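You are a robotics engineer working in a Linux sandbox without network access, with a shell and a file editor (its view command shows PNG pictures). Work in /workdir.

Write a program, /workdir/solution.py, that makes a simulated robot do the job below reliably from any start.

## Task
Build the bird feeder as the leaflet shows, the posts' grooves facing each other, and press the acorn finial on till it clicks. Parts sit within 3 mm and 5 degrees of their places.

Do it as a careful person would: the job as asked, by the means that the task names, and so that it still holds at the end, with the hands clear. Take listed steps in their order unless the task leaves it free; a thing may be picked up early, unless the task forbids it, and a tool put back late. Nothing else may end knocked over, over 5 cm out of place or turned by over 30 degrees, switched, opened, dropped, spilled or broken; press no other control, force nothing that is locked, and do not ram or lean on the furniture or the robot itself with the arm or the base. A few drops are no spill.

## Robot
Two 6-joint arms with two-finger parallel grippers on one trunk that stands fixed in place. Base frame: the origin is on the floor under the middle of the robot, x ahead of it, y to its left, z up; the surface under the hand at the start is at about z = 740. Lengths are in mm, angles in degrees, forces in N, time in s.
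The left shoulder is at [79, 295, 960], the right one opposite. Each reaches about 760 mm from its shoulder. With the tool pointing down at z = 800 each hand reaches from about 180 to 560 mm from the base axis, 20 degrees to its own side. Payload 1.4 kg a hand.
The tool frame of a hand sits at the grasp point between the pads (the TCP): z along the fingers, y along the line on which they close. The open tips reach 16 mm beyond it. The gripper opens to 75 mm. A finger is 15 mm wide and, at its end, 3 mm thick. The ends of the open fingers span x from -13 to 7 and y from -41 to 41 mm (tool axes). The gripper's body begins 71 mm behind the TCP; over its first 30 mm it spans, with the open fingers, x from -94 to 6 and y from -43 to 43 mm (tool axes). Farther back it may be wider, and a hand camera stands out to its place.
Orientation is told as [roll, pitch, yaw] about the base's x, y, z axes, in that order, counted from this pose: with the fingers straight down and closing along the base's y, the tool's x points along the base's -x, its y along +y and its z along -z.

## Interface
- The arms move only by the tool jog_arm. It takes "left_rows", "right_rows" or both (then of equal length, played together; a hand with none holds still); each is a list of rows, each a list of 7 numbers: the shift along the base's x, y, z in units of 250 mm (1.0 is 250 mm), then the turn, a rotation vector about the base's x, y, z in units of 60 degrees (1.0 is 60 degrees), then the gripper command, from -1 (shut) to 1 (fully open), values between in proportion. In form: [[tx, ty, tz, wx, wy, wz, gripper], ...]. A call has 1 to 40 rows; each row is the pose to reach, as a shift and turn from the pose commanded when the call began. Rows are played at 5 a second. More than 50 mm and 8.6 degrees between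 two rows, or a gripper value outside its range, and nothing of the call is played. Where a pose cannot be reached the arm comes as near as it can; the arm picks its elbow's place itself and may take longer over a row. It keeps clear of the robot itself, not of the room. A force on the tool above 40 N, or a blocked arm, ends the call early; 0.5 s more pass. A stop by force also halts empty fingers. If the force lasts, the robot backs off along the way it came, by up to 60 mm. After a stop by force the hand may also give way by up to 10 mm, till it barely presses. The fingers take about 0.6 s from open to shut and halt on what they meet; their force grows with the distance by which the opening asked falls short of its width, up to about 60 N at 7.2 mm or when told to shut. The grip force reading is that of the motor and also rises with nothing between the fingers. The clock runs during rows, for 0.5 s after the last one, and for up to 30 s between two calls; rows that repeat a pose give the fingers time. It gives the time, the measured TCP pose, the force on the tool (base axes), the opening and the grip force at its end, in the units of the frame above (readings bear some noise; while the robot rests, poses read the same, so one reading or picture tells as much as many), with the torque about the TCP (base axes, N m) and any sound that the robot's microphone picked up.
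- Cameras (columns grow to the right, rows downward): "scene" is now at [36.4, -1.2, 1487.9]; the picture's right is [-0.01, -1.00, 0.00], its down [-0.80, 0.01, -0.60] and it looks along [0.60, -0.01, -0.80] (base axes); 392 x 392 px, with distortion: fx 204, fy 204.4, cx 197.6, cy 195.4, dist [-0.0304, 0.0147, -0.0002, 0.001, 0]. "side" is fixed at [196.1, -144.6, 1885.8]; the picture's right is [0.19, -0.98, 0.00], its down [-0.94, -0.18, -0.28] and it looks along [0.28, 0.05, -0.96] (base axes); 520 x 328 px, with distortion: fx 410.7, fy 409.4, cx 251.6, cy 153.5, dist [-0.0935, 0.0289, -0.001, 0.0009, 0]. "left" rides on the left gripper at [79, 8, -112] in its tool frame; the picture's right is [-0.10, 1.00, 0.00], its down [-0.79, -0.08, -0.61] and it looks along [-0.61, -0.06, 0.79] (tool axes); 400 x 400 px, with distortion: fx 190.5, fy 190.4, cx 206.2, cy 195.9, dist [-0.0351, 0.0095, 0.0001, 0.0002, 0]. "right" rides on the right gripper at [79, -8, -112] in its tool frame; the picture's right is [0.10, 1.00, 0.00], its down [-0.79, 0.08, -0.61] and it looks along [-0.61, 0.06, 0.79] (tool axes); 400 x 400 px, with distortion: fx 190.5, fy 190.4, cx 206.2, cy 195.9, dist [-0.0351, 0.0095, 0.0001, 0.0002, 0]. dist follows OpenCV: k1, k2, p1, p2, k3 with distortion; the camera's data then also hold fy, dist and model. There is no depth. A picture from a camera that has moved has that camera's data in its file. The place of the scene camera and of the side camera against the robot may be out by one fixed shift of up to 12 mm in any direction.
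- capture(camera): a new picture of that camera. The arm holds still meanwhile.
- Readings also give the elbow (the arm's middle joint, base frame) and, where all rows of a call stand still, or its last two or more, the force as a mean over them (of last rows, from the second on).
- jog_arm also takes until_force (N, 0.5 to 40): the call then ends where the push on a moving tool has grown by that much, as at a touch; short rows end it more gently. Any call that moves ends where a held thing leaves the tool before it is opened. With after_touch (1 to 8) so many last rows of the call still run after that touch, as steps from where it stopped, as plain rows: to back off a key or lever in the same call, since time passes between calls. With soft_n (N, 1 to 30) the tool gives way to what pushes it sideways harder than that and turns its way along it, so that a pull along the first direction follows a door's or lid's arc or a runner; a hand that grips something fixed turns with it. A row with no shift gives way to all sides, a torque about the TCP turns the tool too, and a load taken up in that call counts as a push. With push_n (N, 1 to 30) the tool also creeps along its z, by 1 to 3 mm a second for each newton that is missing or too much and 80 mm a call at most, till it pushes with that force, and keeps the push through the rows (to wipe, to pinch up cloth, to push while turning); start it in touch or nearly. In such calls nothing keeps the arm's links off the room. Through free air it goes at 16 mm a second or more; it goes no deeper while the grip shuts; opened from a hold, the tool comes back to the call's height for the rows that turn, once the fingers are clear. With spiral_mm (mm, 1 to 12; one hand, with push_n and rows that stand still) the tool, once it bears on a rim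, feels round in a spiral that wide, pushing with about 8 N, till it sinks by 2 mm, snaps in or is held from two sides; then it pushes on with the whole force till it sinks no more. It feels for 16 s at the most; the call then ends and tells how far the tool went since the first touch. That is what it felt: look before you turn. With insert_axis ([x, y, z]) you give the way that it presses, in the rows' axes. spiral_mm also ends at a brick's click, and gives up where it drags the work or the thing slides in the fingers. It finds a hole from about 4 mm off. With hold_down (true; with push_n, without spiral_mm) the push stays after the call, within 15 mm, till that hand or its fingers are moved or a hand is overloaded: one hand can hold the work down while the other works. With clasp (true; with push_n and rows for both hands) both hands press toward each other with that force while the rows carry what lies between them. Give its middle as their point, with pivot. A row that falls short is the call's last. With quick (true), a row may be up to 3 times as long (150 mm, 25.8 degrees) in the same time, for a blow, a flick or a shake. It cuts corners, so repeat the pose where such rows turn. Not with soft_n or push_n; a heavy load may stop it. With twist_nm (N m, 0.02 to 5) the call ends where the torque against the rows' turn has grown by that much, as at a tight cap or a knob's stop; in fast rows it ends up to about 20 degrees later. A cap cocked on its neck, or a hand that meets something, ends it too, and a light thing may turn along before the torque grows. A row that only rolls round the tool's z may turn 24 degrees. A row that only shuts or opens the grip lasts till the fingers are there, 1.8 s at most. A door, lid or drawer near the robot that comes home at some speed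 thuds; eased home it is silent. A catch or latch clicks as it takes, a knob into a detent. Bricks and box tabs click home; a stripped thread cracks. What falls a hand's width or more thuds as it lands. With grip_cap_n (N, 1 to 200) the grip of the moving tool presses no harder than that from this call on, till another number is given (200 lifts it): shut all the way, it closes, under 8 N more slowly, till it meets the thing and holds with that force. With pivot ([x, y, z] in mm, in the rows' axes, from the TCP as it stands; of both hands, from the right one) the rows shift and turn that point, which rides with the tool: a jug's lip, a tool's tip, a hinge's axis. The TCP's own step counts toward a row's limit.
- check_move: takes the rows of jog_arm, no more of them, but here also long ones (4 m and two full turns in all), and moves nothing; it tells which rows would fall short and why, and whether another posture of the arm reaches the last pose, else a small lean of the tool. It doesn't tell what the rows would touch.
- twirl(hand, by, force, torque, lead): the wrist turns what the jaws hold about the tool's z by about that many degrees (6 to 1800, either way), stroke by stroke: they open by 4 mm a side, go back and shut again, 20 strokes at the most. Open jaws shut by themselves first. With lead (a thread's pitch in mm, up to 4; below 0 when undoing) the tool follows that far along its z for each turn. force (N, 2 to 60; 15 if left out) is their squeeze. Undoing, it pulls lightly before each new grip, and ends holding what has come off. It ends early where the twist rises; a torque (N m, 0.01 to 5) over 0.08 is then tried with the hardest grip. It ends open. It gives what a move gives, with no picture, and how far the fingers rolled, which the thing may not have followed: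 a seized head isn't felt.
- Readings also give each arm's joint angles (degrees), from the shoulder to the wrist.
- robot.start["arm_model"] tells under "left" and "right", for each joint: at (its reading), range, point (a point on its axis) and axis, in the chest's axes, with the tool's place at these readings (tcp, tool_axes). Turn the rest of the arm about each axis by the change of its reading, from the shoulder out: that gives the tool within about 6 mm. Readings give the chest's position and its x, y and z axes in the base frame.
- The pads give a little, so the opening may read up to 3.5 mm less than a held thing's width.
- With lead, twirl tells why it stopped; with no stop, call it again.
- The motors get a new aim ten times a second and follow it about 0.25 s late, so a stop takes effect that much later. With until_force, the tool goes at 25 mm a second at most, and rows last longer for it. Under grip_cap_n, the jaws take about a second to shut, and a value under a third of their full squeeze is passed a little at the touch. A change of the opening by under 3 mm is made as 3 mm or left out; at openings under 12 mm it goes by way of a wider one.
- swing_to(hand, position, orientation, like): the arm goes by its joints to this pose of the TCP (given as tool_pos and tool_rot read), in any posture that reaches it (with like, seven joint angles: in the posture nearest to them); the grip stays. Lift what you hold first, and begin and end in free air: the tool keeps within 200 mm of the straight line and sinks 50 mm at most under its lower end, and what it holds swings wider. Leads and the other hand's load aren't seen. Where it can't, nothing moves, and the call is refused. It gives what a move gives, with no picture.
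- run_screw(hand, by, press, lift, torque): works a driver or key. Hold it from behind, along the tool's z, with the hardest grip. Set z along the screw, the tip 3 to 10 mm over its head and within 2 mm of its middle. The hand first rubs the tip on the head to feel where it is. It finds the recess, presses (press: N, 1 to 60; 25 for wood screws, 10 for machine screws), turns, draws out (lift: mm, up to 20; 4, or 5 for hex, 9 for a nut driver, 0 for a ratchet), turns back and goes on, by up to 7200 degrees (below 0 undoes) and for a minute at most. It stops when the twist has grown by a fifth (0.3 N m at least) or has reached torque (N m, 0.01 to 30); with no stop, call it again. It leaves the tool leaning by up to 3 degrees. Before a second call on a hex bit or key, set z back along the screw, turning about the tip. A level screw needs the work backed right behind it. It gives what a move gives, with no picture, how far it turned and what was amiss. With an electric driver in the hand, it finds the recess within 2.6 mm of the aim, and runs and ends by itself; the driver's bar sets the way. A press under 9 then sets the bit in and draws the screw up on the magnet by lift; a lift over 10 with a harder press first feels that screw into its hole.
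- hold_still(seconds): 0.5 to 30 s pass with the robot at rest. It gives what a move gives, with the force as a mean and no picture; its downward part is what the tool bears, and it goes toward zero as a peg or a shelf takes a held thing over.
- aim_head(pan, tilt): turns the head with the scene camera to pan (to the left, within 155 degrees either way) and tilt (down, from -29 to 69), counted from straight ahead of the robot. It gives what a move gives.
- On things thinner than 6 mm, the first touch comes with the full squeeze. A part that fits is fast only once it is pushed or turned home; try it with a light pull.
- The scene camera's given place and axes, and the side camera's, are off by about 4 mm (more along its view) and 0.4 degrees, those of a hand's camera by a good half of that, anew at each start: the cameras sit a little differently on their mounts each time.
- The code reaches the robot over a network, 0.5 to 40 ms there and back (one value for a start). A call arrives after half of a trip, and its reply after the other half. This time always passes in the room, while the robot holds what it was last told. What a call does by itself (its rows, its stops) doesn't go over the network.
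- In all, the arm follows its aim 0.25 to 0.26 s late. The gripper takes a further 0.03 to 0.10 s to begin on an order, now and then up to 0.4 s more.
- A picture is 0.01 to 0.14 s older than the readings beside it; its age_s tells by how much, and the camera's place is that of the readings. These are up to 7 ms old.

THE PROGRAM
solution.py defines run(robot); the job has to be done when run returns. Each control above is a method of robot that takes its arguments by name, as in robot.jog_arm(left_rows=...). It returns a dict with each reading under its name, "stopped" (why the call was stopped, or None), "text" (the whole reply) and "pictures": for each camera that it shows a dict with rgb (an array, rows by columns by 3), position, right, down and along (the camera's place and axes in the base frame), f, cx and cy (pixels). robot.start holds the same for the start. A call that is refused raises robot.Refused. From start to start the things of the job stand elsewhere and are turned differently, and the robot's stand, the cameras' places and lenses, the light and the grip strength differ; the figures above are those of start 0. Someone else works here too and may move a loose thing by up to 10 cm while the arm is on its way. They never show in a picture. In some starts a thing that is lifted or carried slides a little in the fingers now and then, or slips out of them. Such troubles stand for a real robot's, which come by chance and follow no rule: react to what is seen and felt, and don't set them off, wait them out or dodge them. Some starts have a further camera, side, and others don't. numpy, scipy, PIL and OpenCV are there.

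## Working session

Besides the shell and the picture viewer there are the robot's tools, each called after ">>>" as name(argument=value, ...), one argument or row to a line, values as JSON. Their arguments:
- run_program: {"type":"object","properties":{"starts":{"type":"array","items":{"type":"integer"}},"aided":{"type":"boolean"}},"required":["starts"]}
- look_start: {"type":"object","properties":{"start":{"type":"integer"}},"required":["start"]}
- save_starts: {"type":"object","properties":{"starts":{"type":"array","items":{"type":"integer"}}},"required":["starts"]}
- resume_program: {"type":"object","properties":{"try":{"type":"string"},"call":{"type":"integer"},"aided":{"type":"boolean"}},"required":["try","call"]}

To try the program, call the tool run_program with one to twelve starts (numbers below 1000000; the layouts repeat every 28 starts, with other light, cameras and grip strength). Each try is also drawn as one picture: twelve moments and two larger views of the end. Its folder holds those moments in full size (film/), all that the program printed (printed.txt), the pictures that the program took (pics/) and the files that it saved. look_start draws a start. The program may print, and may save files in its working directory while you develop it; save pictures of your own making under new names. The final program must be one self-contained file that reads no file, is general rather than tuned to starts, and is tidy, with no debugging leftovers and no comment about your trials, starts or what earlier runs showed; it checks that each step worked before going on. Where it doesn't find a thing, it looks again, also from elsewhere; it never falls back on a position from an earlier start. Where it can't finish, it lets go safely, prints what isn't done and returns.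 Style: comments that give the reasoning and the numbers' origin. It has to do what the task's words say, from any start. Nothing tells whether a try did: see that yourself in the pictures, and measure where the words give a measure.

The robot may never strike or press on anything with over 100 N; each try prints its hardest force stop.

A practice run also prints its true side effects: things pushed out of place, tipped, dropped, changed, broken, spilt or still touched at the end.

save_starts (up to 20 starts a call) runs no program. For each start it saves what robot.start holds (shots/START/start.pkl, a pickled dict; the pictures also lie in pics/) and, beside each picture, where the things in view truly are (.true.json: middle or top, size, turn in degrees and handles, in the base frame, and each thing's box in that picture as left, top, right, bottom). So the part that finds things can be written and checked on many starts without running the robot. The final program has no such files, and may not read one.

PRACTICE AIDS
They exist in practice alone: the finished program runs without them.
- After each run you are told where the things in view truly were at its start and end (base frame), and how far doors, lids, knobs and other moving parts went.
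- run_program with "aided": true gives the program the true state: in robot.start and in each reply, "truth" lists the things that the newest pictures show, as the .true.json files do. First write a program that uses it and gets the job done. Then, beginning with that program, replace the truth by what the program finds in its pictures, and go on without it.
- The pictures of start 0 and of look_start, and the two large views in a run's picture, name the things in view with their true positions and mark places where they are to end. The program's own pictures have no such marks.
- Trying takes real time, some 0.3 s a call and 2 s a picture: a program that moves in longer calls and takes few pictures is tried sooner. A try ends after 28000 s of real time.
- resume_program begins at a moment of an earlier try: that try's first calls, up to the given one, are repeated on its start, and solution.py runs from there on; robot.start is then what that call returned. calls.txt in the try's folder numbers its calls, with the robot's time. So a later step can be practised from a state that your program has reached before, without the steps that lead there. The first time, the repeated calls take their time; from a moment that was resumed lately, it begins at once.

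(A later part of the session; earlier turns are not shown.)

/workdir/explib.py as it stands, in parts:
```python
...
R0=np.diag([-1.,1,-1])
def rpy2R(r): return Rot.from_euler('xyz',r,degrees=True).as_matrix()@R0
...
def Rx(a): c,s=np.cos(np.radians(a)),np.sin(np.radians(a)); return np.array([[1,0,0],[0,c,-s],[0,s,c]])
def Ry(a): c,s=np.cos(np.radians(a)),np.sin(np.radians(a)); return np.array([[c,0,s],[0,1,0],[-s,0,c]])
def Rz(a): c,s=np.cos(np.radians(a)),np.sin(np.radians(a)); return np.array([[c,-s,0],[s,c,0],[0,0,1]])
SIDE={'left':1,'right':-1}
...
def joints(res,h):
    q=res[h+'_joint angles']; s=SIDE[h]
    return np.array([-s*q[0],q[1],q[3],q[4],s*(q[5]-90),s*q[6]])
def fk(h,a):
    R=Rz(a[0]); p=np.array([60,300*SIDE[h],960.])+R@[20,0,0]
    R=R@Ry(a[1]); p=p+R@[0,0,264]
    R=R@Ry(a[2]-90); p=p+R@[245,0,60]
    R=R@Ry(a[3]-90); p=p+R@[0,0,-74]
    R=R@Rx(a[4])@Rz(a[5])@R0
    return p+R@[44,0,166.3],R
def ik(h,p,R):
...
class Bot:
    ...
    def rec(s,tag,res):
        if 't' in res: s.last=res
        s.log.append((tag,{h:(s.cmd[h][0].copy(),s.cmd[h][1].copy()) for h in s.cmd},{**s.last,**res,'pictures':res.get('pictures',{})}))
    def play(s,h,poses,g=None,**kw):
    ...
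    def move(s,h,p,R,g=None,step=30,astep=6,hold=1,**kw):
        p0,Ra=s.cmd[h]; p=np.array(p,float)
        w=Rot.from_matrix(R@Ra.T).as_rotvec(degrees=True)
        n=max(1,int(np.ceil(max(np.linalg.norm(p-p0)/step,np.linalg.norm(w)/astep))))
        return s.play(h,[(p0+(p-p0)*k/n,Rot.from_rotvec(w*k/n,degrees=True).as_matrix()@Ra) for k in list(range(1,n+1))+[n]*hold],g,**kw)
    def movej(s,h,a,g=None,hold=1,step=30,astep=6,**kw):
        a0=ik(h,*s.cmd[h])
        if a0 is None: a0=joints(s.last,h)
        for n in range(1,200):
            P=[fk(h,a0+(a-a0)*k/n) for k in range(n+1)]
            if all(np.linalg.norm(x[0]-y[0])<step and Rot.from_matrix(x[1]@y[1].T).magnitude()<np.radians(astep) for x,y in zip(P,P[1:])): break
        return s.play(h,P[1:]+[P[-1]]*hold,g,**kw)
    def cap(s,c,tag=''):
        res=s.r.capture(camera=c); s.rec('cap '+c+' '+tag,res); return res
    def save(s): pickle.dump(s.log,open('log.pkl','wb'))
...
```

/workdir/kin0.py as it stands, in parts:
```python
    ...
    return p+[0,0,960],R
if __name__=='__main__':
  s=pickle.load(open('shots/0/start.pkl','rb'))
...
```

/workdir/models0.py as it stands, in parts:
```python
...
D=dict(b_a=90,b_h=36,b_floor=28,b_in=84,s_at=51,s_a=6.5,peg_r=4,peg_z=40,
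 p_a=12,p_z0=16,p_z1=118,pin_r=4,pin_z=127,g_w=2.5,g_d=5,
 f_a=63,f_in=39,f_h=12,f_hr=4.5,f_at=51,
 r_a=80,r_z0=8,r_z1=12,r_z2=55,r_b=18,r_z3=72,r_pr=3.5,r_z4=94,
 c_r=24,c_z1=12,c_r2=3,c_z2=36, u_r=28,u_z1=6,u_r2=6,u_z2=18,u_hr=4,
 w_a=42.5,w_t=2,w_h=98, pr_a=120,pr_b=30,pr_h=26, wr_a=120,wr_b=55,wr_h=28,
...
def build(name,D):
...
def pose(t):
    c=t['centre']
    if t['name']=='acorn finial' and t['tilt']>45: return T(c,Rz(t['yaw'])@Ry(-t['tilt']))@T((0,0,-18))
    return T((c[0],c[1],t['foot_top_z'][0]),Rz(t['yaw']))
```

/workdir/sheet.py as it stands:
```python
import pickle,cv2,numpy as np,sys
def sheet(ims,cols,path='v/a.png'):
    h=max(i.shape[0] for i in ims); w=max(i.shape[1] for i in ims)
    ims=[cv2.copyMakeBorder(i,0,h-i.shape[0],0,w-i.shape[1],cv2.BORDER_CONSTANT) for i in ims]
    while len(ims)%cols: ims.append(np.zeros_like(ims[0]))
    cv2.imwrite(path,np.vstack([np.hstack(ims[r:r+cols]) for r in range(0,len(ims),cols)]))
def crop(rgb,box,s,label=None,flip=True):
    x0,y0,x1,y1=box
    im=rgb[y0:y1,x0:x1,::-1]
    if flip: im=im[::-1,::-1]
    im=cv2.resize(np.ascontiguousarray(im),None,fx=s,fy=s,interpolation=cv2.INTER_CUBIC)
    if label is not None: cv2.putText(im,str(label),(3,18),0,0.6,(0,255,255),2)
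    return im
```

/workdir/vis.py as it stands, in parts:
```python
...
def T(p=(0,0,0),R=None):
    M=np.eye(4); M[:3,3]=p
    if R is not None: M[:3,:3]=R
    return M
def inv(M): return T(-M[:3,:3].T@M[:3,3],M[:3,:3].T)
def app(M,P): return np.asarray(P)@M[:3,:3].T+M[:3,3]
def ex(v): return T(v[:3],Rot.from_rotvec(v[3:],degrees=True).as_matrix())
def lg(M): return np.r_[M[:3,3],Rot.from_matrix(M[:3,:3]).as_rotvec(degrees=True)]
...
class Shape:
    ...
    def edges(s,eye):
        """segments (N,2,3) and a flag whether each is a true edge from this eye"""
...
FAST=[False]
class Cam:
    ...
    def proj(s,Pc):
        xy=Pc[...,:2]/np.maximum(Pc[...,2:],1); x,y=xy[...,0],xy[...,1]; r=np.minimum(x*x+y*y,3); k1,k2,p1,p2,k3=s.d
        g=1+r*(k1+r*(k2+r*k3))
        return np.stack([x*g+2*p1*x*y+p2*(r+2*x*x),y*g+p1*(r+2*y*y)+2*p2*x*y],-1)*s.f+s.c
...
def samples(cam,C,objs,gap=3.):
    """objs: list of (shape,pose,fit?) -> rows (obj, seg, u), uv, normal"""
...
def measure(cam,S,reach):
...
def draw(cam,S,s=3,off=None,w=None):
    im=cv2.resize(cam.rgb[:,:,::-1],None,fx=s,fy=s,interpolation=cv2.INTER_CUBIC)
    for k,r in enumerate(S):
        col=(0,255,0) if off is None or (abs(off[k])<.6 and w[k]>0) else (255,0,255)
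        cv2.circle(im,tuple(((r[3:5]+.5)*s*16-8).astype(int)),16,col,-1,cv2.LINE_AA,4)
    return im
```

View /workdir/v/a.png

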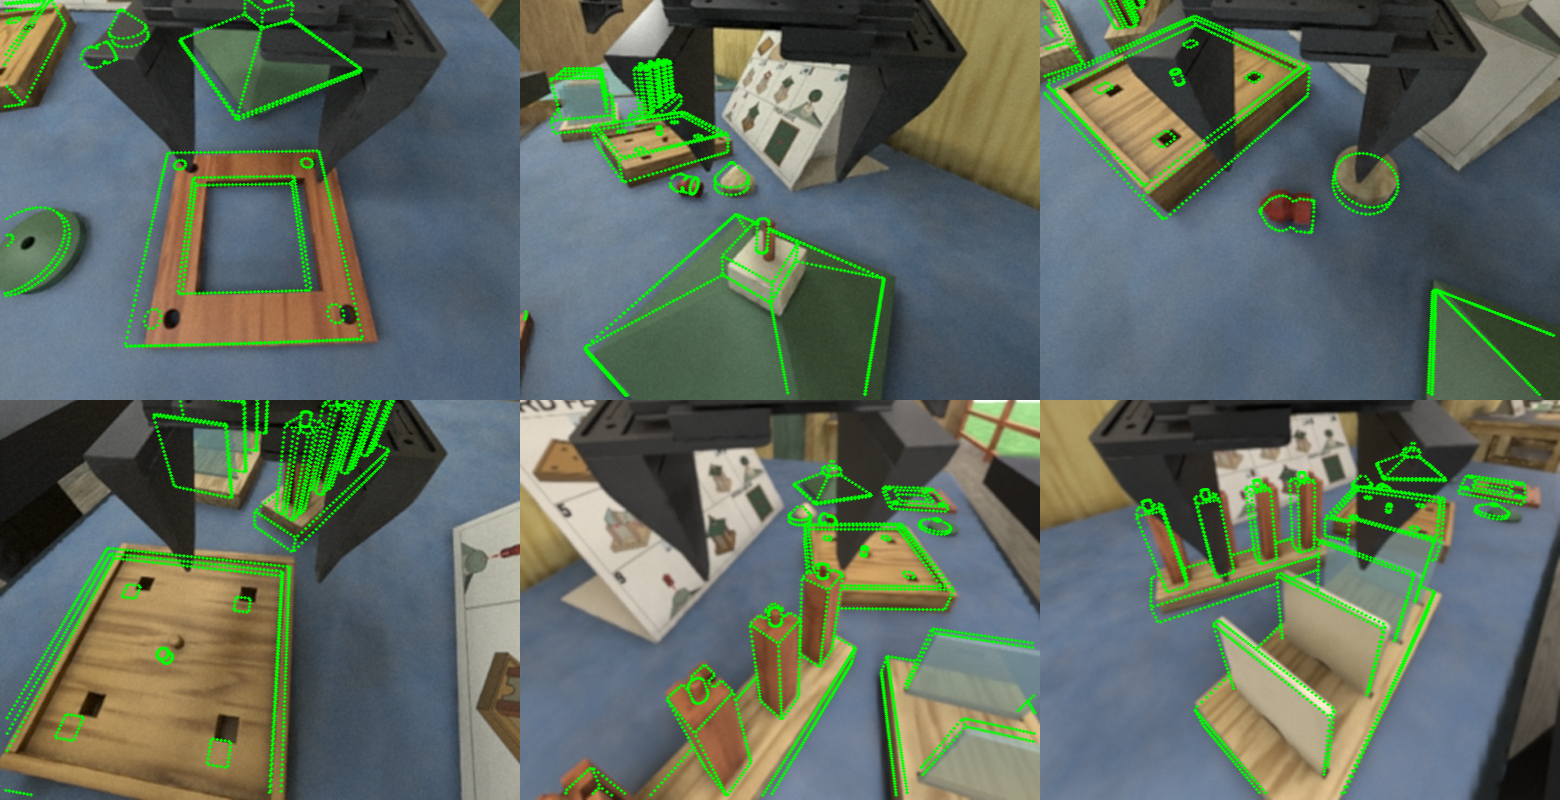

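```bash
cd /workdir; cat > ba.py <<'E'
from models0 import *
import vis, sys
from sheet import *
def gmask(cams):
    mx=np.percentile(np.array([c.im.max(2) for c in cams]),85,axis=0); sat=np.percentile(np.array([c.im.max(2)-c.im.min(2) for c in cams]),85,axis=0)
    m=((sat<22)&(mx<170)).astype('u1'); m=cv2.morphologyEx(m,cv2.MORPH_OPEN,np.ones((2,2),'u1'))
    return cv2.dilate(m,np.ones((7,7),'u1'))>0
def jac_cam(cam,C,W,n):
    """d(uv.n)/d(camera twist in own frame)"""
    Pc=app(inv(C),W); z=Pc[:,2]
    g=np.c_[n[:,0],n[:,1],-(n[:,0]*Pc[:,0]+n[:,1]*Pc[:,1])/z]*cam.f[0]/z[:,None]
    return -np.c_[g,np.cross(Pc,g)*np.pi/180], g@C[:3,:3].T
def coarse(cam,objs):
    S=samples(cam,cam.T,objs); S=S[~cam.mask[S[:,4].astype(int),S[:,3].astype(int)]]
    im=cv2.GaussianBlur(cam.im,(0,0),1.5); ch=(im[...,0]+im[...,1]*.5-1.5*im[...,2])/(im.sum(2)+30)*300
    gx,gy=cv2.Sobel(ch,cv2.CV_32F,1,0)/8,cv2.Sobel(ch,cv2.CV_32F,0,1)/8
    best=(-1,None)
    for a in np.arange(-6,6.1,.6):
      for b in np.arange(-6,6.1,.6):
        for c in np.arange(-4.5,4.6,1.5):
            C=cam.T@ex([0,0,0,a,b,c]); q=np.clip(cam.proj(app(inv(C),S[:,7:10])).round().astype(int),0,399)
            v=(np.minimum(np.abs(gx[q[:,1],q[:,0]]*S[:,5]+gy[q[:,1],q[:,0]]*S[:,6]),8)*S[:,10]).sum()
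            if v>best[0]: best=(v,C)
    return best[1]
def fitcam(cam,C,objs,reaches=(6,6,5,4,3,3,2,2)):
    for reach in reaches:
        S=samples(cam,C,objs); S=S[~cam.mask[S[:,4].astype(int),S[:,3].astype(int)]]
        off,w=measure(cam,S,reach); J,_=jac_cam(cam,C,S[:,7:10],S[:,5:7]); x=np.zeros(6)
        P=np.diag([1/8**2]*3+[1/5**2]*3); e=lg(inv(cam.T)@C)
        for it in range(5):
            ww=w/(1+((off-J@x)/(reach*.25))**2)/1
            x=np.linalg.solve(J.T*ww@J+P,J.T*ww@off-P@e)
        C=C@ex(x)
    return C
def load(path):
    L=pickle.load(open(path,'rb')); cams=[]; things=[]
    for i,(tag,c,r) in enumerate(L):
        if not tag.startswith('cap'): continue
        h=tag.split()[1]; cam=Cam(r['pictures'][h]); cam.h=h; cam.i=i; cam.r=r; cam.ids=[]
        for t in r['truth']:
            if t['name']=='leaflet': continue
            key=(t['name'],tuple(t['centre']))
            if key not in [(u['name'],tuple(u['centre'])) for u in things]: things.append(t)
            cam.ids.append([(u['name'],tuple(u['centre'])) for u in things].index(key))
        cams.append(cam)
    for h in('left','right'):
        cs=[c for c in cams if c.h==h]
        if cs:
            m=gmask(cs)
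            for c in cs: c.mask=m
    return cams,things
def bundle(cams,things,poses,D,free,reaches):
    names=sorted({t['name'] for t in things}); nd=len(free); no=len(things); N=nd+3*no+6*len(cams); D0=dict(D)
    for reach in reaches:
        sh={n:build(n,D) for n in names}; vis.FAST[0]=True
        pert={n:[(k,build(n,{**D,f:D[f]+.01})) for k,f in enumerate(free)] for n in names}; vis.FAST[0]=False
        for n in names:
            E0=sh[n].edges(np.array([300,100,200.]))[0]; pert[n]=[(k,s) for k,s in pert[n] if np.abs(s.edges(np.array([300,100,200.]))[0]-E0).max()>1e-9]
        Js=[];os=[];ws=[]
        for ci,cam in enumerate(cams):
            objs=[(sh[things[k]['name']],poses[k],True) for k in cam.ids]
            S=samples(cam,cam.C,objs); S=S[~cam.mask[S[:,4].astype(int),S[:,3].astype(int)]]
            off,w=measure(cam,S,reach); Jc,g=jac_cam(cam,cam.C,S[:,7:10],S[:,5:7]); J=np.zeros((len(S),N),'f4')
            w=w*np.clip(250/np.linalg.norm(S[:,7:10]-cam.C[:3,3],axis=1),0,1)**2
            J[:,nd+3*no+6*ci:nd+3*no+6*ci+6]=Jc; cam.S,cam.off,cam.w=S,off,w
            for oi,k in enumerate(cam.ids):
                m=S[:,0]==oi
                if not m.any(): continue
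                M=poses[k]; r=S[m,7:10]-M[:3,3]
                J[m,nd+3*k:nd+3*k+3]=np.c_[g[m,:2],np.cross(r,g[m])[:,2]*np.pi/180]
                eye=app(inv(M),cam.C[:3,3]); E0=objs[oi][0].edges(eye)[0]; seg=S[m,1].astype(int); u=S[m,2:3]
                for f,s2 in pert[things[k]['name']]:
                    dE=(s2.edges(eye)[0]-E0)/.01; dP=dE[seg,0]*(1-u)+dE[seg,1]*u
                    J[m,f]=((dP@M[:3,:3].T)*g[m]).sum(1)
            Js.append(J);os.append(off);ws.append(w)
        J=np.concatenate(Js); off=np.concatenate(os); w=np.concatenate(ws)
        pw=np.r_[np.full(nd,1/4**2),np.tile([1/.3**2,1/.3**2,1/.3**2],no)*30,np.tile([1/10**2]*3+[1/6**2]*3,len(cams))]
        e=np.r_[[D[f]-D0[f] for f in free],np.concatenate([np.r_[M[:2,3]-pose(t)[:2,3],lg(M@inv(pose(t)))[5]] for M,t in zip(poses,things)]),np.concatenate([lg(inv(c.T)@c.C) for c in cams])]
        x=np.zeros(N)
        for it in range(6):
            ww=(w/(1+((off-J@x)/(reach*.25))**2)/.3**2/3).astype('f4')
            H=(J.T*ww@J).astype(float)+np.diag(pw); x=np.linalg.solve(H,J.T@(ww*off)-pw*e)
        for k,f in enumerate(free): D[f]+=x[k]
        for k in range(no):
            v=x[nd+3*k:nd+3*k+3]; poses[k]=T(poses[k][:3,3]+[v[0],v[1],0],Rz(v[2])@poses[k][:3,:3])
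        for ci,c in enumerate(cams): c.C=c.C@ex(x[nd+3*no+6*ci:][:6])
        print('reach',reach,'med',np.median(np.abs((off-J@x)[w>.3])).round(3))
    sd=np.sqrt(np.diag(np.linalg.inv(H)))
    print(' '.join('%s=%.2f(%.2f)'%(f,D[f],sd[k]) for k,f in enumerate(free)))
if __name__=='__main__':
    cams,things=load('runs/005_start26/log.pkl'); poses=[pose(t) for t in things]
    sh={t['name']:build(t['name'],D) for t in things}
    for cam in cams:
        objs=[(sh[things[k]['name']],poses[k],True) for k in cam.ids]
        cam.C=fitcam(cam,coarse(cam,objs),objs)
    fixed={'b_a','b_h','p_a','pin_z','f_a','f_h','r_a','r_z4','c_z2','u_z2','w_h','pr_a','pr_b','pr_h','wr_a','wr_b','wr_h','a_z6','p_z0'}
    bundle(cams,things,poses,D,[f for f in D if f not in fixed],(6,6,5,4,3,3,2,2,1.5))
    pickle.dump((D,poses,[c.C for c in cams]),open('ba26.pkl','wb'))
    sheet([draw(c,c.S,1.3,c.off,c.w)[:400][::-1,::-1] for c in cams if c.i in (3,15,47,75,87,107)],3)
    for c in cams: print(c.i,c.h[0],c.C[:3,3]-c.T[:3,3],lg(c.C@inv(c.T))[3:],joints(c.r,c.h).round(0),(np.abs(c.off[c.w>.1])<.6).mean().round(2))
E
time python3 ba.py
```

```text
reach 6 med 0.414
reach 6 med 0.372
reach 5 med 0.318
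reach 4 med 0.289
reach 3 med 0.27
reach 3 med 0.264
reach 2 med 0.242
reach 2 med 0.238
reach 1.5 med 0.222
b_floor=28.87(0.04) b_in=82.78(0.02) s_at=51.74(0.05) s_a=7.42(0.04) peg_r=4.73(0.06) peg_z=39.22(0.14) p_z1=115.52(0.06) pin_r=3.54(0.05) g_w=2.58(0.04) g_d=4.89(0.09) f_in=38.14(0.02) f_hr=4.71(0.03) f_at=50.11(0.03) r_z0=14.53(0.07) r_z1=14.56(0.07) r_z2=47.70(0.08) r_b=19.11(0.03) r_z3=66.24(0.08) r_pr=3.76(0.04) c_r=23.98(0.03) c_z1=14.21(0.08) c_r2=4.66(0.18) u_r=27.73(0.04) u_z1=8.93(0.10) u_r2=5.84(3.59) u_hr=4.07(0.09) w_a=42.19(0.03) w_t=2.09(0.01) a_r0=10.75(0.06) a_z1=10.36(0.37) a_r2=8.29(0.15) a_z2=13.80(0.29) a_r3=11.62(0.14) a_z3=19.99(0.45) a_r4=11.10(0.21) a_z4=26.23(0.71) a_r5=9.88(0.79) a_z5=28.54(0.84) a_r6=2.35(0.19)
3 r [5.65 2.54 3.35] [1.88 1.92 0.77] [-20.  20. 123.  36.  -0.  20.] 0.89
7 r [ 5.07  3.65 -3.31] [2.05 1.34 0.77] [-28.   8. 137.  33.  20.  88.] 0.9
11 r [6.18 3.39 5.74] [2.79 1.34 0.76] [-32.  20. 124.  36.   0. -28.] 0.94
15 r [ 1.27  0.72 -3.48] [1.73 1.65 0.26] [-18.  38.  76.  58.  29.  76.] 0.81
19 r [ 0.44  0.38 -2.6 ] [0.92 2.48 1.09] [-18.  15. 125.  -9.  14.  12.] 0.92
23 r [ 0.92 -0.32  3.42] [1.79 2.5  0.89] [-14.  37.  79.  45.  -8. -25.] 0.97
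27 r [ 1.22 -4.01 -1.34] [0.3  1.97 0.65] [ 4. 41. 89. 28. 28. 50.] 0.71
31 r [ 2.72 -3.95  4.81] [0.66 2.82 0.83] [  8.  57.  57.  59.  -7. -47.] 0.84
35 r [ 2.81 -3.    3.15] [-0.42  3.17  0.46] [ 15.  27. 117.   6.  -8. -13.] 0.72
39 r [ 3.64 -0.66  3.48] [0.11 2.44 0.98] [  8.  49.  75.  55.  -0. -46.] 0.88
43 r [ 2.86 -4.45  0.23] [-0.1   2.66  0.86] [  8.  30. 111.  16.  19.  38.] 0.72
47 r [ 1.57 -1.16  3.59] [-1.2   1.7   0.16] [17. 51. 71. 57.  0. 34.] 0.7
51 r [11.45 -4.48 -1.14] [-0.55  4.4   0.98] [20. 41. 90. 49.  0. 90.] 0.6
55 r [ 5.3   0.31 -2.61] [-0.01  2.86  0.77] [   6.   38.   95.   46.    0. -106.] 0.82
59 r [ 5.16 -3.07  7.19] [1.16 2.52 0.51] [ 10.  14. 137.  29.  -0. -10.] 0.75
63 r [ 3.81 -0.28 -2.37] [0.61 1.91 0.99] [  0.  -6. 160.   9.  25.  56.] 0.78
67 r [ 9.37 -4.12  7.42] [ 1.77  1.93 -0.06] [  8.  39. 110.  55.   4.  -7.] 0.8
71 r [-1.73  4.36  7.78] [-3.98  1.2   0.49] [30. 29. 96. 28. 14. 27.] 0.67
75 r [ 1.03 -8.62 -6.11] [-0.46  2.61 -0.04] [42. 57. 48. 75.  0. 66.] 0.74
79 r [ 4.65 -8.44  3.29] [-1.49  2.23  1.4 ] [ 32.  32. 108.   5.   4.   6.] 0.8
83 l [ 2.85 -0.16 -2.41] [-0.81  0.7   1.83] [-16.   6. 120.  14.  -2.  -3.] 0.74
87 l [-0.77 -1.92 -2.78] [0.12 1.18 2.05] [-15.  26.  86.  55. -15. -48.] 0.77
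91 l [ 4.91  1.78 -4.03] [0.09 0.12 2.17] [-18.  26.  87.  52.  13.  41.] 0.8
95 l [-1.21  3.13 -4.54] [0.47 0.68 2.31] [-25.  32.  78.  69.   0. -85.] 0.8
99 l [ 3.16  1.38 -5.4 ] [0.91 0.23 1.99] [-9. 34. 75. 70.  0. 78.] 0.84
103 l [ 3.2   0.1  -3.27] [0.19 0.14 2.11] [ -2.  10. 116.  54.   0.   8.] 0.83
107 l [ 1.17 -0.78 -2.91] [-0.42  0.74  2.24] [ -4. -11. 134.  40. -11. -34.] 0.82
111 l [-1.98 -0.41 -2.96] [0.06 1.07 2.07] [ -4.  -6. 130.  52. -19. -80.] 0.82
115 l [ 4.52  3.93 -3.54] [-0.17 -0.41  2.12] [ -5.  -9. 133.  44.  16.  53.] 0.87
119 l [ 2.78  4.02 -4.98] [0.24 0.25 1.98] [ 13.  -5. 132.  53.   0.  83.] 0.93
real	0m33.718s
user	0m36.919s
sys	0m0.776s
```

View /workdir/v/a.png

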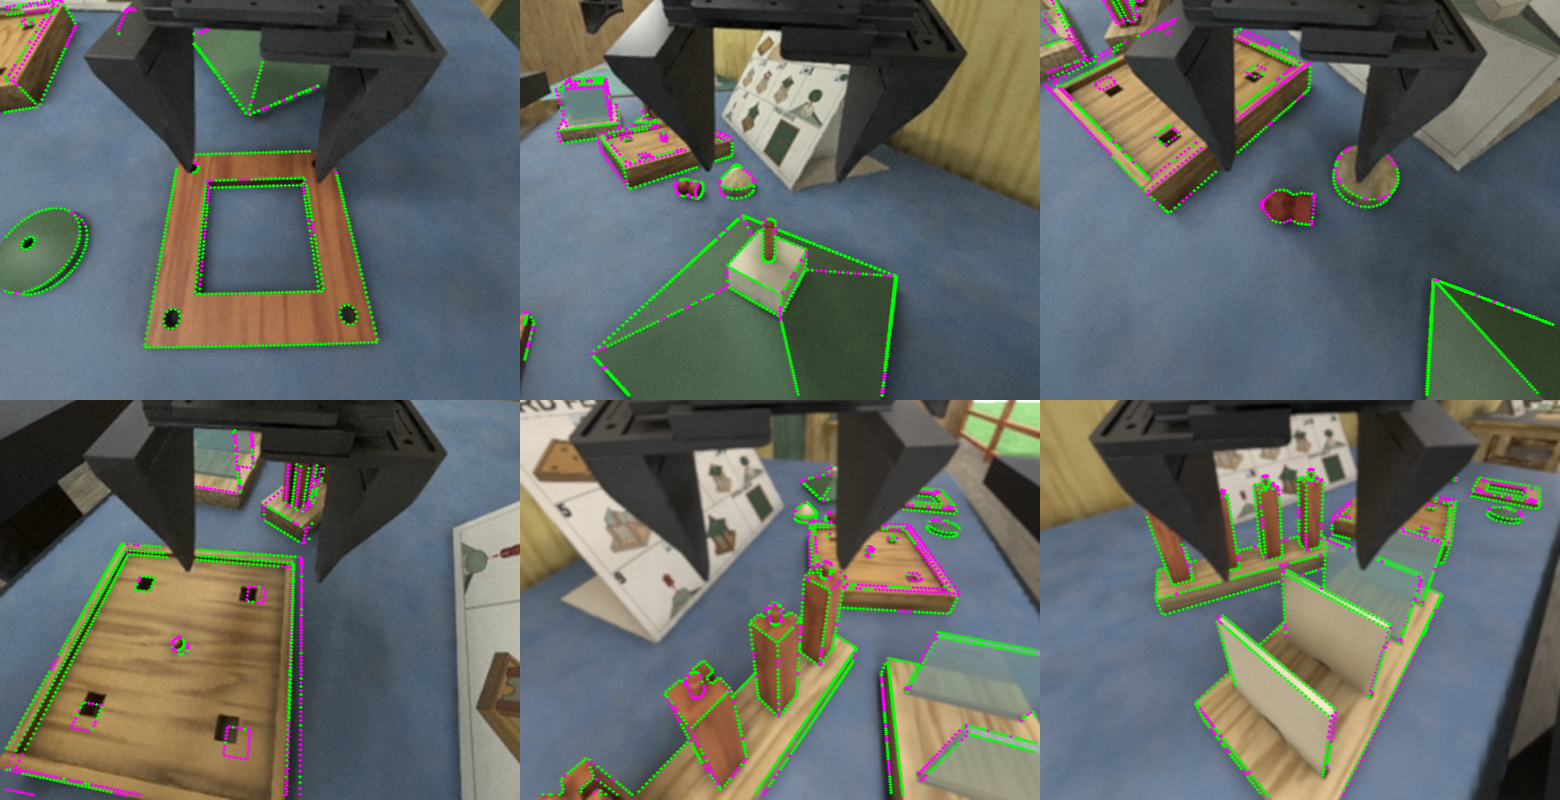

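```bash
cd /workdir; cat > ba2.py <<'E'
from ba import *
cams,things=load('runs/005_start26/log.pkl')
D1,poses,Cs=pickle.load(open('ba26.pkl','rb')); D.update(D1); poses=[pose(t) for t in things]
D.update(s_at=50,b_floor=24,b_h=32,peg_z=36,peg_r=4,s_a=6.5,b_in=84,pin_z=124,r_z0=8,r_z1=14,w_h=98)
sh={t['name']:build(t['name'],D) for t in things}
for cam,C in zip(cams,Cs):
    objs=[(sh[things[k]['name']],poses[k],True) for k in cam.ids]
    cam.C=fitcam(cam,coarse(cam,objs),objs)
fixed={'f_a','f_h','r_a','c_z2','u_z2','pr_a','pr_b','pr_h','wr_a','wr_b','wr_h','a_z6','p_z0'}
bundle(cams,things,poses,D,[f for f in D if f not in fixed],(5,4,4,3,3,2,2,1.5))
pickle.dump((D,poses,[c.C for c in cams]),open('ba26b.pkl','wb'))
I={c.i:c for c in cams}
def z(i,x,y,r=65,s=4): c=I[i]; return draw(c,c.S,s,c.off,c.w)[(y-r)*s:(y+r)*s,(x-r)*s:(x+r)*s][::-1,::-1]
sheet([z(79,170,130),z(87,235,130),z(19,200,110),z(99,210,100),z(83,205,110),z(43,205,140,32,8)],3)
for c in cams: print(c.i,c.h[0],c.C[:3,3]-c.T[:3,3],lg(c.C@inv(c.T))[3:],(np.abs(c.off[c.w>.1])<.6).mean().round(2),end=' | ')
E
python3 ba2.py
```

```text
reach 5 med 0.275
reach 4 med 0.252
reach 4 med 0.248
reach 3 med 0.231
reach 3 med 0.228
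reach 2 med 0.214
reach 2 med 0.211
reach 1.5 med 0.204
b_a=89.75(0.03) b_h=31.48(0.04) b_floor=24.06(0.05) b_in=82.18(0.03) s_at=49.92(0.03) s_a=7.37(0.03) peg_r=4.87(0.05) peg_z=34.49(0.13) p_a=11.77(0.01) p_z1=115.64(0.07) pin_r=3.68(0.05) pin_z=126.12(0.13) g_w=2.54(0.03) g_d=4.73(0.08) f_in=38.12(0.02) f_hr=4.73(0.03) f_at=50.09(0.03) r_z0=8.05(0.10) r_z1=13.97(0.08) r_z2=46.82(0.09) r_b=19.12(0.03) r_z3=65.45(0.09) r_pr=3.75(0.04) r_z4=93.23(0.17) c_r=23.92(0.03) c_z1=13.96(0.08) c_r2=4.40(0.18) u_r=27.73(0.04) u_z1=8.97(0.09) u_r2=5.76(3.62) u_hr=4.09(0.08) w_a=42.20(0.03) w_t=2.09(0.01) w_h=97.84(0.07) a_r0=10.70(0.05) a_z1=10.01(0.34) a_r2=8.34(0.14) a_z2=13.36(0.27) a_r3=11.56(0.13) a_z3=19.73(0.39) a_r4=10.97(0.20) a_z4=25.99(0.76) a_r5=9.77(0.64) a_z5=28.21(0.69) a_r6=1.94(0.17)
3 r [5.32 2.19 3.14] [1.98 1.83 0.78] 0.94 | 7 r [ 1.63  4.69 -2.03] [ 1.45 -0.13  0.72] 0.69 | 11 r [6.71 3.12 5.91] [2.87 1.53 0.79] 0.92 | 15 r [ 1.27  0.05 -3.87] [1.79 1.61 0.46] 0.86 | 19 r [ 0.23  0.42 -3.84] [0.99 2.3  1.06] 0.92 | 23 r [ 0.84 -0.15  2.74] [1.77 2.47 0.89] 0.98 | 27 r [ 1.75 -4.   -2.16] [0.47 2.16 0.69] 0.83 | 31 r [ 3.65 -4.51  4.03] [0.75 3.02 0.75] 0.92 | 35 r [ 2.07 -6.24  1.09] [-0.28  2.9   1.13] 0.94 | 39 r [ 5.18 -2.38  5.08] [0.71 2.91 0.9 ] 0.93 | 43 r [ 2.73 -4.6  -1.25] [0.13 2.38 0.86] 0.85 | 47 r [ 5.55 -6.03  1.91] [0.25 2.61 0.54] 0.82 | 51 r [ 6.22 -4.22 -3.34] [-0.49  2.71  0.58] 0.75 | 55 r [ 4.29 -0.81 -0.27] [0.67 2.67 0.93] 0.9 | 59 r [ 5.29 -2.32  4.88] [0.55 2.54 0.6 ] 0.87 | 63 r [ 3.79 -0.32 -2.4 ] [0.63 1.92 0.98] 0.82 | 67 r [ 9.6  -2.43  5.69] [1.11 2.09 0.02] 0.89 | 71 r [ -2.26 -11.35  -6.4 ] [-0.26 -0.51  0.89] 0.63 | 75 r [ 8.43 -8.32 -2.76] [-1.16  2.47  0.59] 0.91 | 79 r [ 4.32 -8.49 -1.04] [-1.63  2.24  1.33] 0.92 | 83 l [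 3.21  0.05 -2.31] [-0.9   0.75  1.83] 0.86 | 87 l [-0.93 -1.7  -2.89] [0.04 1.13 2.06] 0.84 | 91 l [ 4.83  2.34 -3.92] [-0.06  0.1   2.14] 0.85 | 95 l [-1.35  3.21 -4.4 ] [0.44 0.63 2.31] 0.84 | 99 l [ 3.37  1.56 -5.36] [0.85 0.25 2.02] 0.85 | 103 l [ 2.85  0.27 -3.54] [0.13 0.04 2.12] 0.88 | 107 l [ 0.91 -0.72 -3.24] [-0.46  0.66  2.26] 0.84 | 111 l [-2.18 -0.29 -3.19] [0.   1.01 2.09] 0.85 | 115 l [ 4.39  3.96 -3.66] [-0.18 -0.46  2.12] 0.89 | 119 l [ 2.72  4.04 -5.01] [0.23 0.22 2.01] 0.93 | 
```

View /workdir/v/a.png

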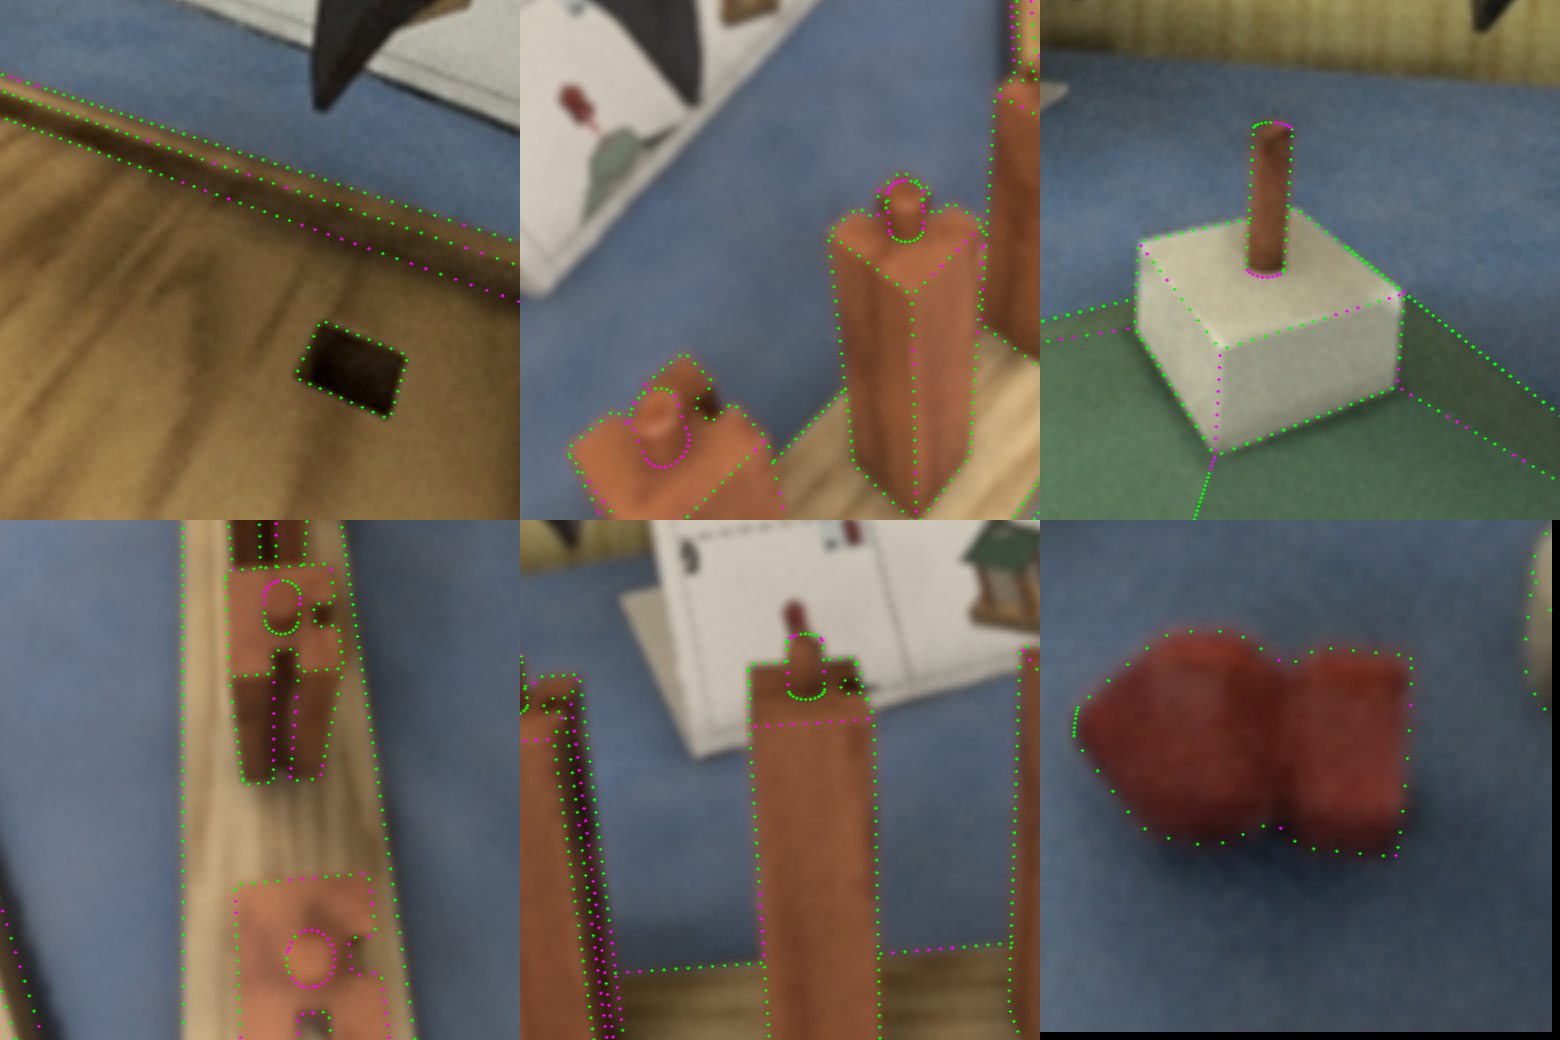

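```bash
cd /workdir
cat > armfit.py <<'E'
from ba import *
from scipy.optimize import least_squares
def frames(h,a):
    out=[]; R=Rz(a[0]); p=np.array([60,300*SIDE[h],960.]); out.append((p,R[:,2])); p=p+R@[20,0,0]
    R=R@Ry(a[1]); out.append((p,R[:,1])); p=p+R@[0,0,264]
    R=R@Ry(a[2]-90); out.append((p,R[:,1])); p=p+R@[245,0,60]
    R=R@Ry(a[3]-90); out.append((p,R[:,1])); p=p+R@[0,0,-74]
    R=R@Rx(a[4]); out.append((p,R[:,0])); R=R@Rz(a[5]); out.append((p,R[:,2]))
    return out,R@R0
def grav(h,a):
    F,R=frames(h,a); P=[f[0] for f in F]
    ms=[(1.5,(P[1]+P[2])/2,1),(1.0,(P[2]+P[3])/2,2),(.45,P[3]*.5+P[4]*.5,3),(.4,P[4],4),(.8,P[4]+R@[5,0,85],5)]
    return np.array([sum(m*9.81*np.cross(c-F[j][0],[0,0,-1])@F[j][1]/1000 for m,c,l in ms if l>=j) for j in range(6)])
def fit(data,h,mode):
    X=inv(T(data[0][0].r[h+'_tool_pos'],rpy2R(data[0][0].r[h+'_tool_rot'])))@data[0][0].T
    A=[ik(h,(c.T@inv(X))[:3,3],(c.T@inv(X))[:3,:3]) for c,C in data]; G=[grav(h,a) for a in A]
    def res(x,full=False):
        r=[]
        for a,g,(c,C) in zip(A,G,data):
            M=ex(x[18:24])@T(*fk(h,a+x[:6]+x[12:18]*g))@X@ex(x[6:12])
            e=lg(inv(M)@C); r.append(e)
        r=np.array(r)
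        if full: return r
        return np.r_[(r/[.7,.7,.7,.15,.15,.15]).ravel(),x/np.r_[[3]*6,[2.5]*3,[.3]*3,np.array([1e-3,.3,.3,1,1,1])*(mode&1)+1e-5,np.array([3,3,3,.5,.5,.5])*(mode>>1)+1e-5]]
    s=least_squares(res,np.zeros(24),loss='soft_l1'); r=res(s.x,True)
    print(h,mode,'off',s.x[:6],'mount',s.x[6:12],'sag',s.x[12:18],'base',s.x[18:],'\n   rms',np.sqrt((r**2).mean(0)))
    return r,X
if __name__=='__main__':
    cams,things=load('runs/005_start26/log.pkl'); D,poses,Cs=pickle.load(open('ba26b.pkl','rb'))
    for h in('right','left'):
        data=[(c,C) for c,C in zip(cams,Cs) if c.h==h and c.i not in(7,71)]
        for mode in range(4): r,X=fit(data,h,mode)
        print(X.round(4))
E
python3 armfit.py
```

```text
right 0 off [-0.59  2.1  -3.04  3.47  1.08  1.21] mount [ 1.24 -0.6  -1.72  0.13  0.08  0.  ] sag [ 0. -0.  0.  0. -0.  0.] base [ 0.  0. -0. -0.  0.  0.] 
   rms [3.43 2.57 2.09 0.27 0.14 0.21]
right 1 off [-0.64  2.3  -3.73  3.63  1.03  1.24] mount [ 1.08 -1.5  -0.79  0.1   0.09  0.01] sag [-0.   -0.03  0.12  0.3  -0.61 -0.  ] base [ 0.  0. -0. -0.  0.  0.] 
   rms [3.52 2.37 1.79 0.23 0.16 0.23]
right 2 off [-1.04  0.54 -0.06  2.76  1.15  1.08] mount [ 1.19  1.38 -2.36  0.08  0.01 -0.05] sag [-0.  0.  0.  0.  0.  0.] base [18.37 -0.65 -5.33 -0.   -0.64  0.58] 
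   rms [0.9  0.83 0.43 0.23 0.11 0.15]
right 3 off [-1.02  0.43 -0.68  2.58  1.21  1.1 ] mount [ 1.26  0.09 -1.03  0.02 -0.01 -0.06] sag [ 0.   -0.    0.18  0.15  0.54  0.01] base [18.98 -1.05 -3.38 -0.02 -0.64  0.55] 
   rms [0.78 0.68 0.36 0.17 0.11 0.14]
[[   0.1    -0.79   -0.61   80.03]
 [   1.      0.08    0.06   -8.58]
 [  -0.     -0.61    0.79 -112.46]
 [   0.      0.      0.      1.  ]]
left 0 off [ 0.46  0.31 -0.35  0.51  0.3   1.65] mount [ 1.86 -1.68  4.42 -0.18 -0.08 -0.15] sag [-0.  0.  0.  0. -0.  0.] base [ 0.  0. -0. -0.  0. -0.] 
   rms [0.54 0.76 0.7  0.17 0.11 0.15]
left 1 off [ 0.44 -0.02 -0.93  0.71  0.31  1.67] mount [ 1.9  -2.44  5.19 -0.19 -0.07 -0.15] sag [-0.    0.03  0.08  0.16 -0.03  0.01] base [ 0.  0. -0. -0.  0. -0.] 
   rms [0.51 0.76 0.72 0.14 0.07 0.13]
left 2 off [0.34 0.11 0.2  0.26 0.21 1.99] mount [ 2.01 -1.57  4.51 -0.18 -0.01 -0.1 ] sag [ 0.  0.  0.  0. -0.  0.] base [ 2.56  3.61  0.24  0.09 -0.11 -0.23] 
   rms [0.39 0.68 0.43 0.16 0.13 0.14]
left 3 off [ 0.32 -0.67  0.05  0.58  0.39  2.08] mount [ 2.02 -2.01  5.01 -0.18  0.01 -0.08] sag [-0.    0.06  0.02  0.19  0.07  0.01] base [ 3.03  0.87  0.05 -0.1  -0.11 -0.33] 
   rms [0.36 0.57 0.48 0.14 0.07 0.11]
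[[  -0.1    -0.79   -0.61   79.83]
 [   1.     -0.08   -0.06    6.18]
 [   0.     -0.61    0.79 -110.79]
 [   0.      0.      0.      1.  ]]
```

```bash
cd /workdir; cat > prog.py <<'E'
def run(robot):
    b=Bot(robot)
    try:
        H='left'
        a0=ik(H,[470,60,900],rpy2R([0,-35,-5]))
        b.movej(H,a0)
        for d in [0,0,.1,.2,.1,0,-.1,-.2,-.3,-.4,-.5,-.6,-.7,-.8,-.9,-1,-1.2,-1.4,-1.6,-1.8,-2,-2,-1.8,-1.6,-1.4,-1.2,-1,-.9,-.8,-.7,-.6,-.5,-.4,-.3,-.2,-.1,0,.1,.2,.3,.4,.5]:
            b.play(H,[fk(H,a0+d)])
        # dither
        for amp in (1.2,):
          for d in (0,.5,-.3):
            b.play(H,[fk(H,a0+d+amp*(1-k/10)*(-1)**k) for k in range(11)])
            b.play(H,[fk(H,a0+d+amp*(1-(k//2)/6)*(-1)**(k//2)) for k in range(13)])
        # gripper pictures: left hand seen by the right camera
        b.movej(H,ik(H,[420,120,900],rpy2R([0,0,0])))
        b.movej('right',ik('right',[360,-120,960],rpy2R([0,-45,75]))); b.cap('right'); b.cap('left')
        b.move(H,[420,120,900],rpy2R([0,0,-45]));b.cap('right')
        b.move(H,[420,120,900],rpy2R([0,0,-90]));b.cap('right')
        b.move(H,[420,120,900],rpy2R([0,0,-90]),g=-.36,hold=4);b.cap('right'); b.cap('left')
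        b.move(H,[420,120,900],rpy2R([0,0,60]),g=-1);b.cap('right'); b.cap('left')
    finally:
        b.save()
E
cat explib.py prog.py > solution.py; python3 -c "
from explib import *
print(ik('left',[470,60,900],rpy2R([0,-35,-5])),ik('right',[360,-120,960],rpy2R([0,-45,75])))
for y in (0,-45,-90,60): print(ik('left',[420,120,900],rpy2R([0,0,y])))"
```

```text
[-33.79  27.32  92.55  28.59  16.04  24.24] [ 19.16  -2.05 117.38  35.35  35.81  46.18]
[-24.02  40.35  68.17  71.48  -0.    24.02]
[-28.36  40.93  67.19  71.88  -0.   -16.64]
[-31.89  35.7   75.82  68.47  -0.   -58.11]
[-20.38  31.81  82.01  66.18  -0.    80.38]
```

>>> run_program(
  starts=[0],
  aided=true,
)

```text
start 0: the program ran to its end; ended at 69 s after 63 calls; force stops 0; side effects: none; picture: runs/006_start0/film.png
truly, at the start (base frame, mm): feeder base middle [483.0, -33.0, 758.0], turned -1.0 degrees; seed cone middle [563.0, -239.0, 758.0], turned -150.0 degrees; grooved post middle [652.0, 326.0, 813.0], turned -88.0 degrees; grooved post middle [654.0, 266.0, 813.0], turned -88.0 degrees; grooved post middle [656.0, 206.0, 813.0], turned -88.0 degrees; grooved post middle [658.0, 146.0, 813.0], turned -88.0 degrees; port wall middle [366.0, 320.0, 797.0], turned 5.0 degrees; window pane middle [377.0, 200.0, 797.0], turned 5.0 degrees; port wall middle [372.0, 260.0, 797.0], turned 5.0 degrees; window pane middle [383.0, 141.0, 797.0], turned 5.0 degrees; top frame middle [487.0, -485.0, 746.0], turned -113.0 degrees; feeder roof middle [709.0, -407.0, 787.0], turned 60.0 degrees; round cupola roof middle [420.0, -267.0, 749.0], turned -95.0 degrees; acorn finial middle [623.0, -171.0, 752.0], turned -22.0 degrees; panel rack middle [374.0, 230.0, 754.0],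 turned -85.0 degrees; post rack middle [655.0, 236.0, 753.0], turned -88.0 degrees
truly, at the end (base frame, mm): feeder base middle [483.0, -33.0, 758.0], turned -1.0 degrees; seed cone middle [563.0, -239.0, 758.0], turned -150.0 degrees; grooved post middle [652.0, 326.0, 813.0], turned -88.0 degrees; grooved post middle [654.0, 266.0, 813.0], turned -88.0 degrees; grooved post middle [656.0, 206.0, 813.0], turned -88.0 degrees; grooved post middle [658.0, 146.0, 813.0], turned -88.0 degrees; port wall middle [366.0, 320.0, 797.0], turned 5.0 degrees; window pane middle [377.0, 200.0, 797.0], turned 5.0 degrees; port wall middle [372.0, 260.0, 797.0], turned 5.0 degrees; window pane middle [383.0, 141.0, 797.0], turned 5.0 degrees; top frame middle [487.0, -485.0, 746.0], turned -113.0 degrees; feeder roof middle [709.0, -407.0, 787.0], turned 60.0 degrees; round cupola roof middle [420.0, -267.0, 749.0], turned -95.0 degrees; acorn finial middle [623.0, -171.0, 752.0], turned -22.0 degrees; panel rack middle [374.0, 230.0, 754.0], turned -85.0 degrees; post rack middle [655.0, 236.0, 753.0], turned -88.0 degrees
```

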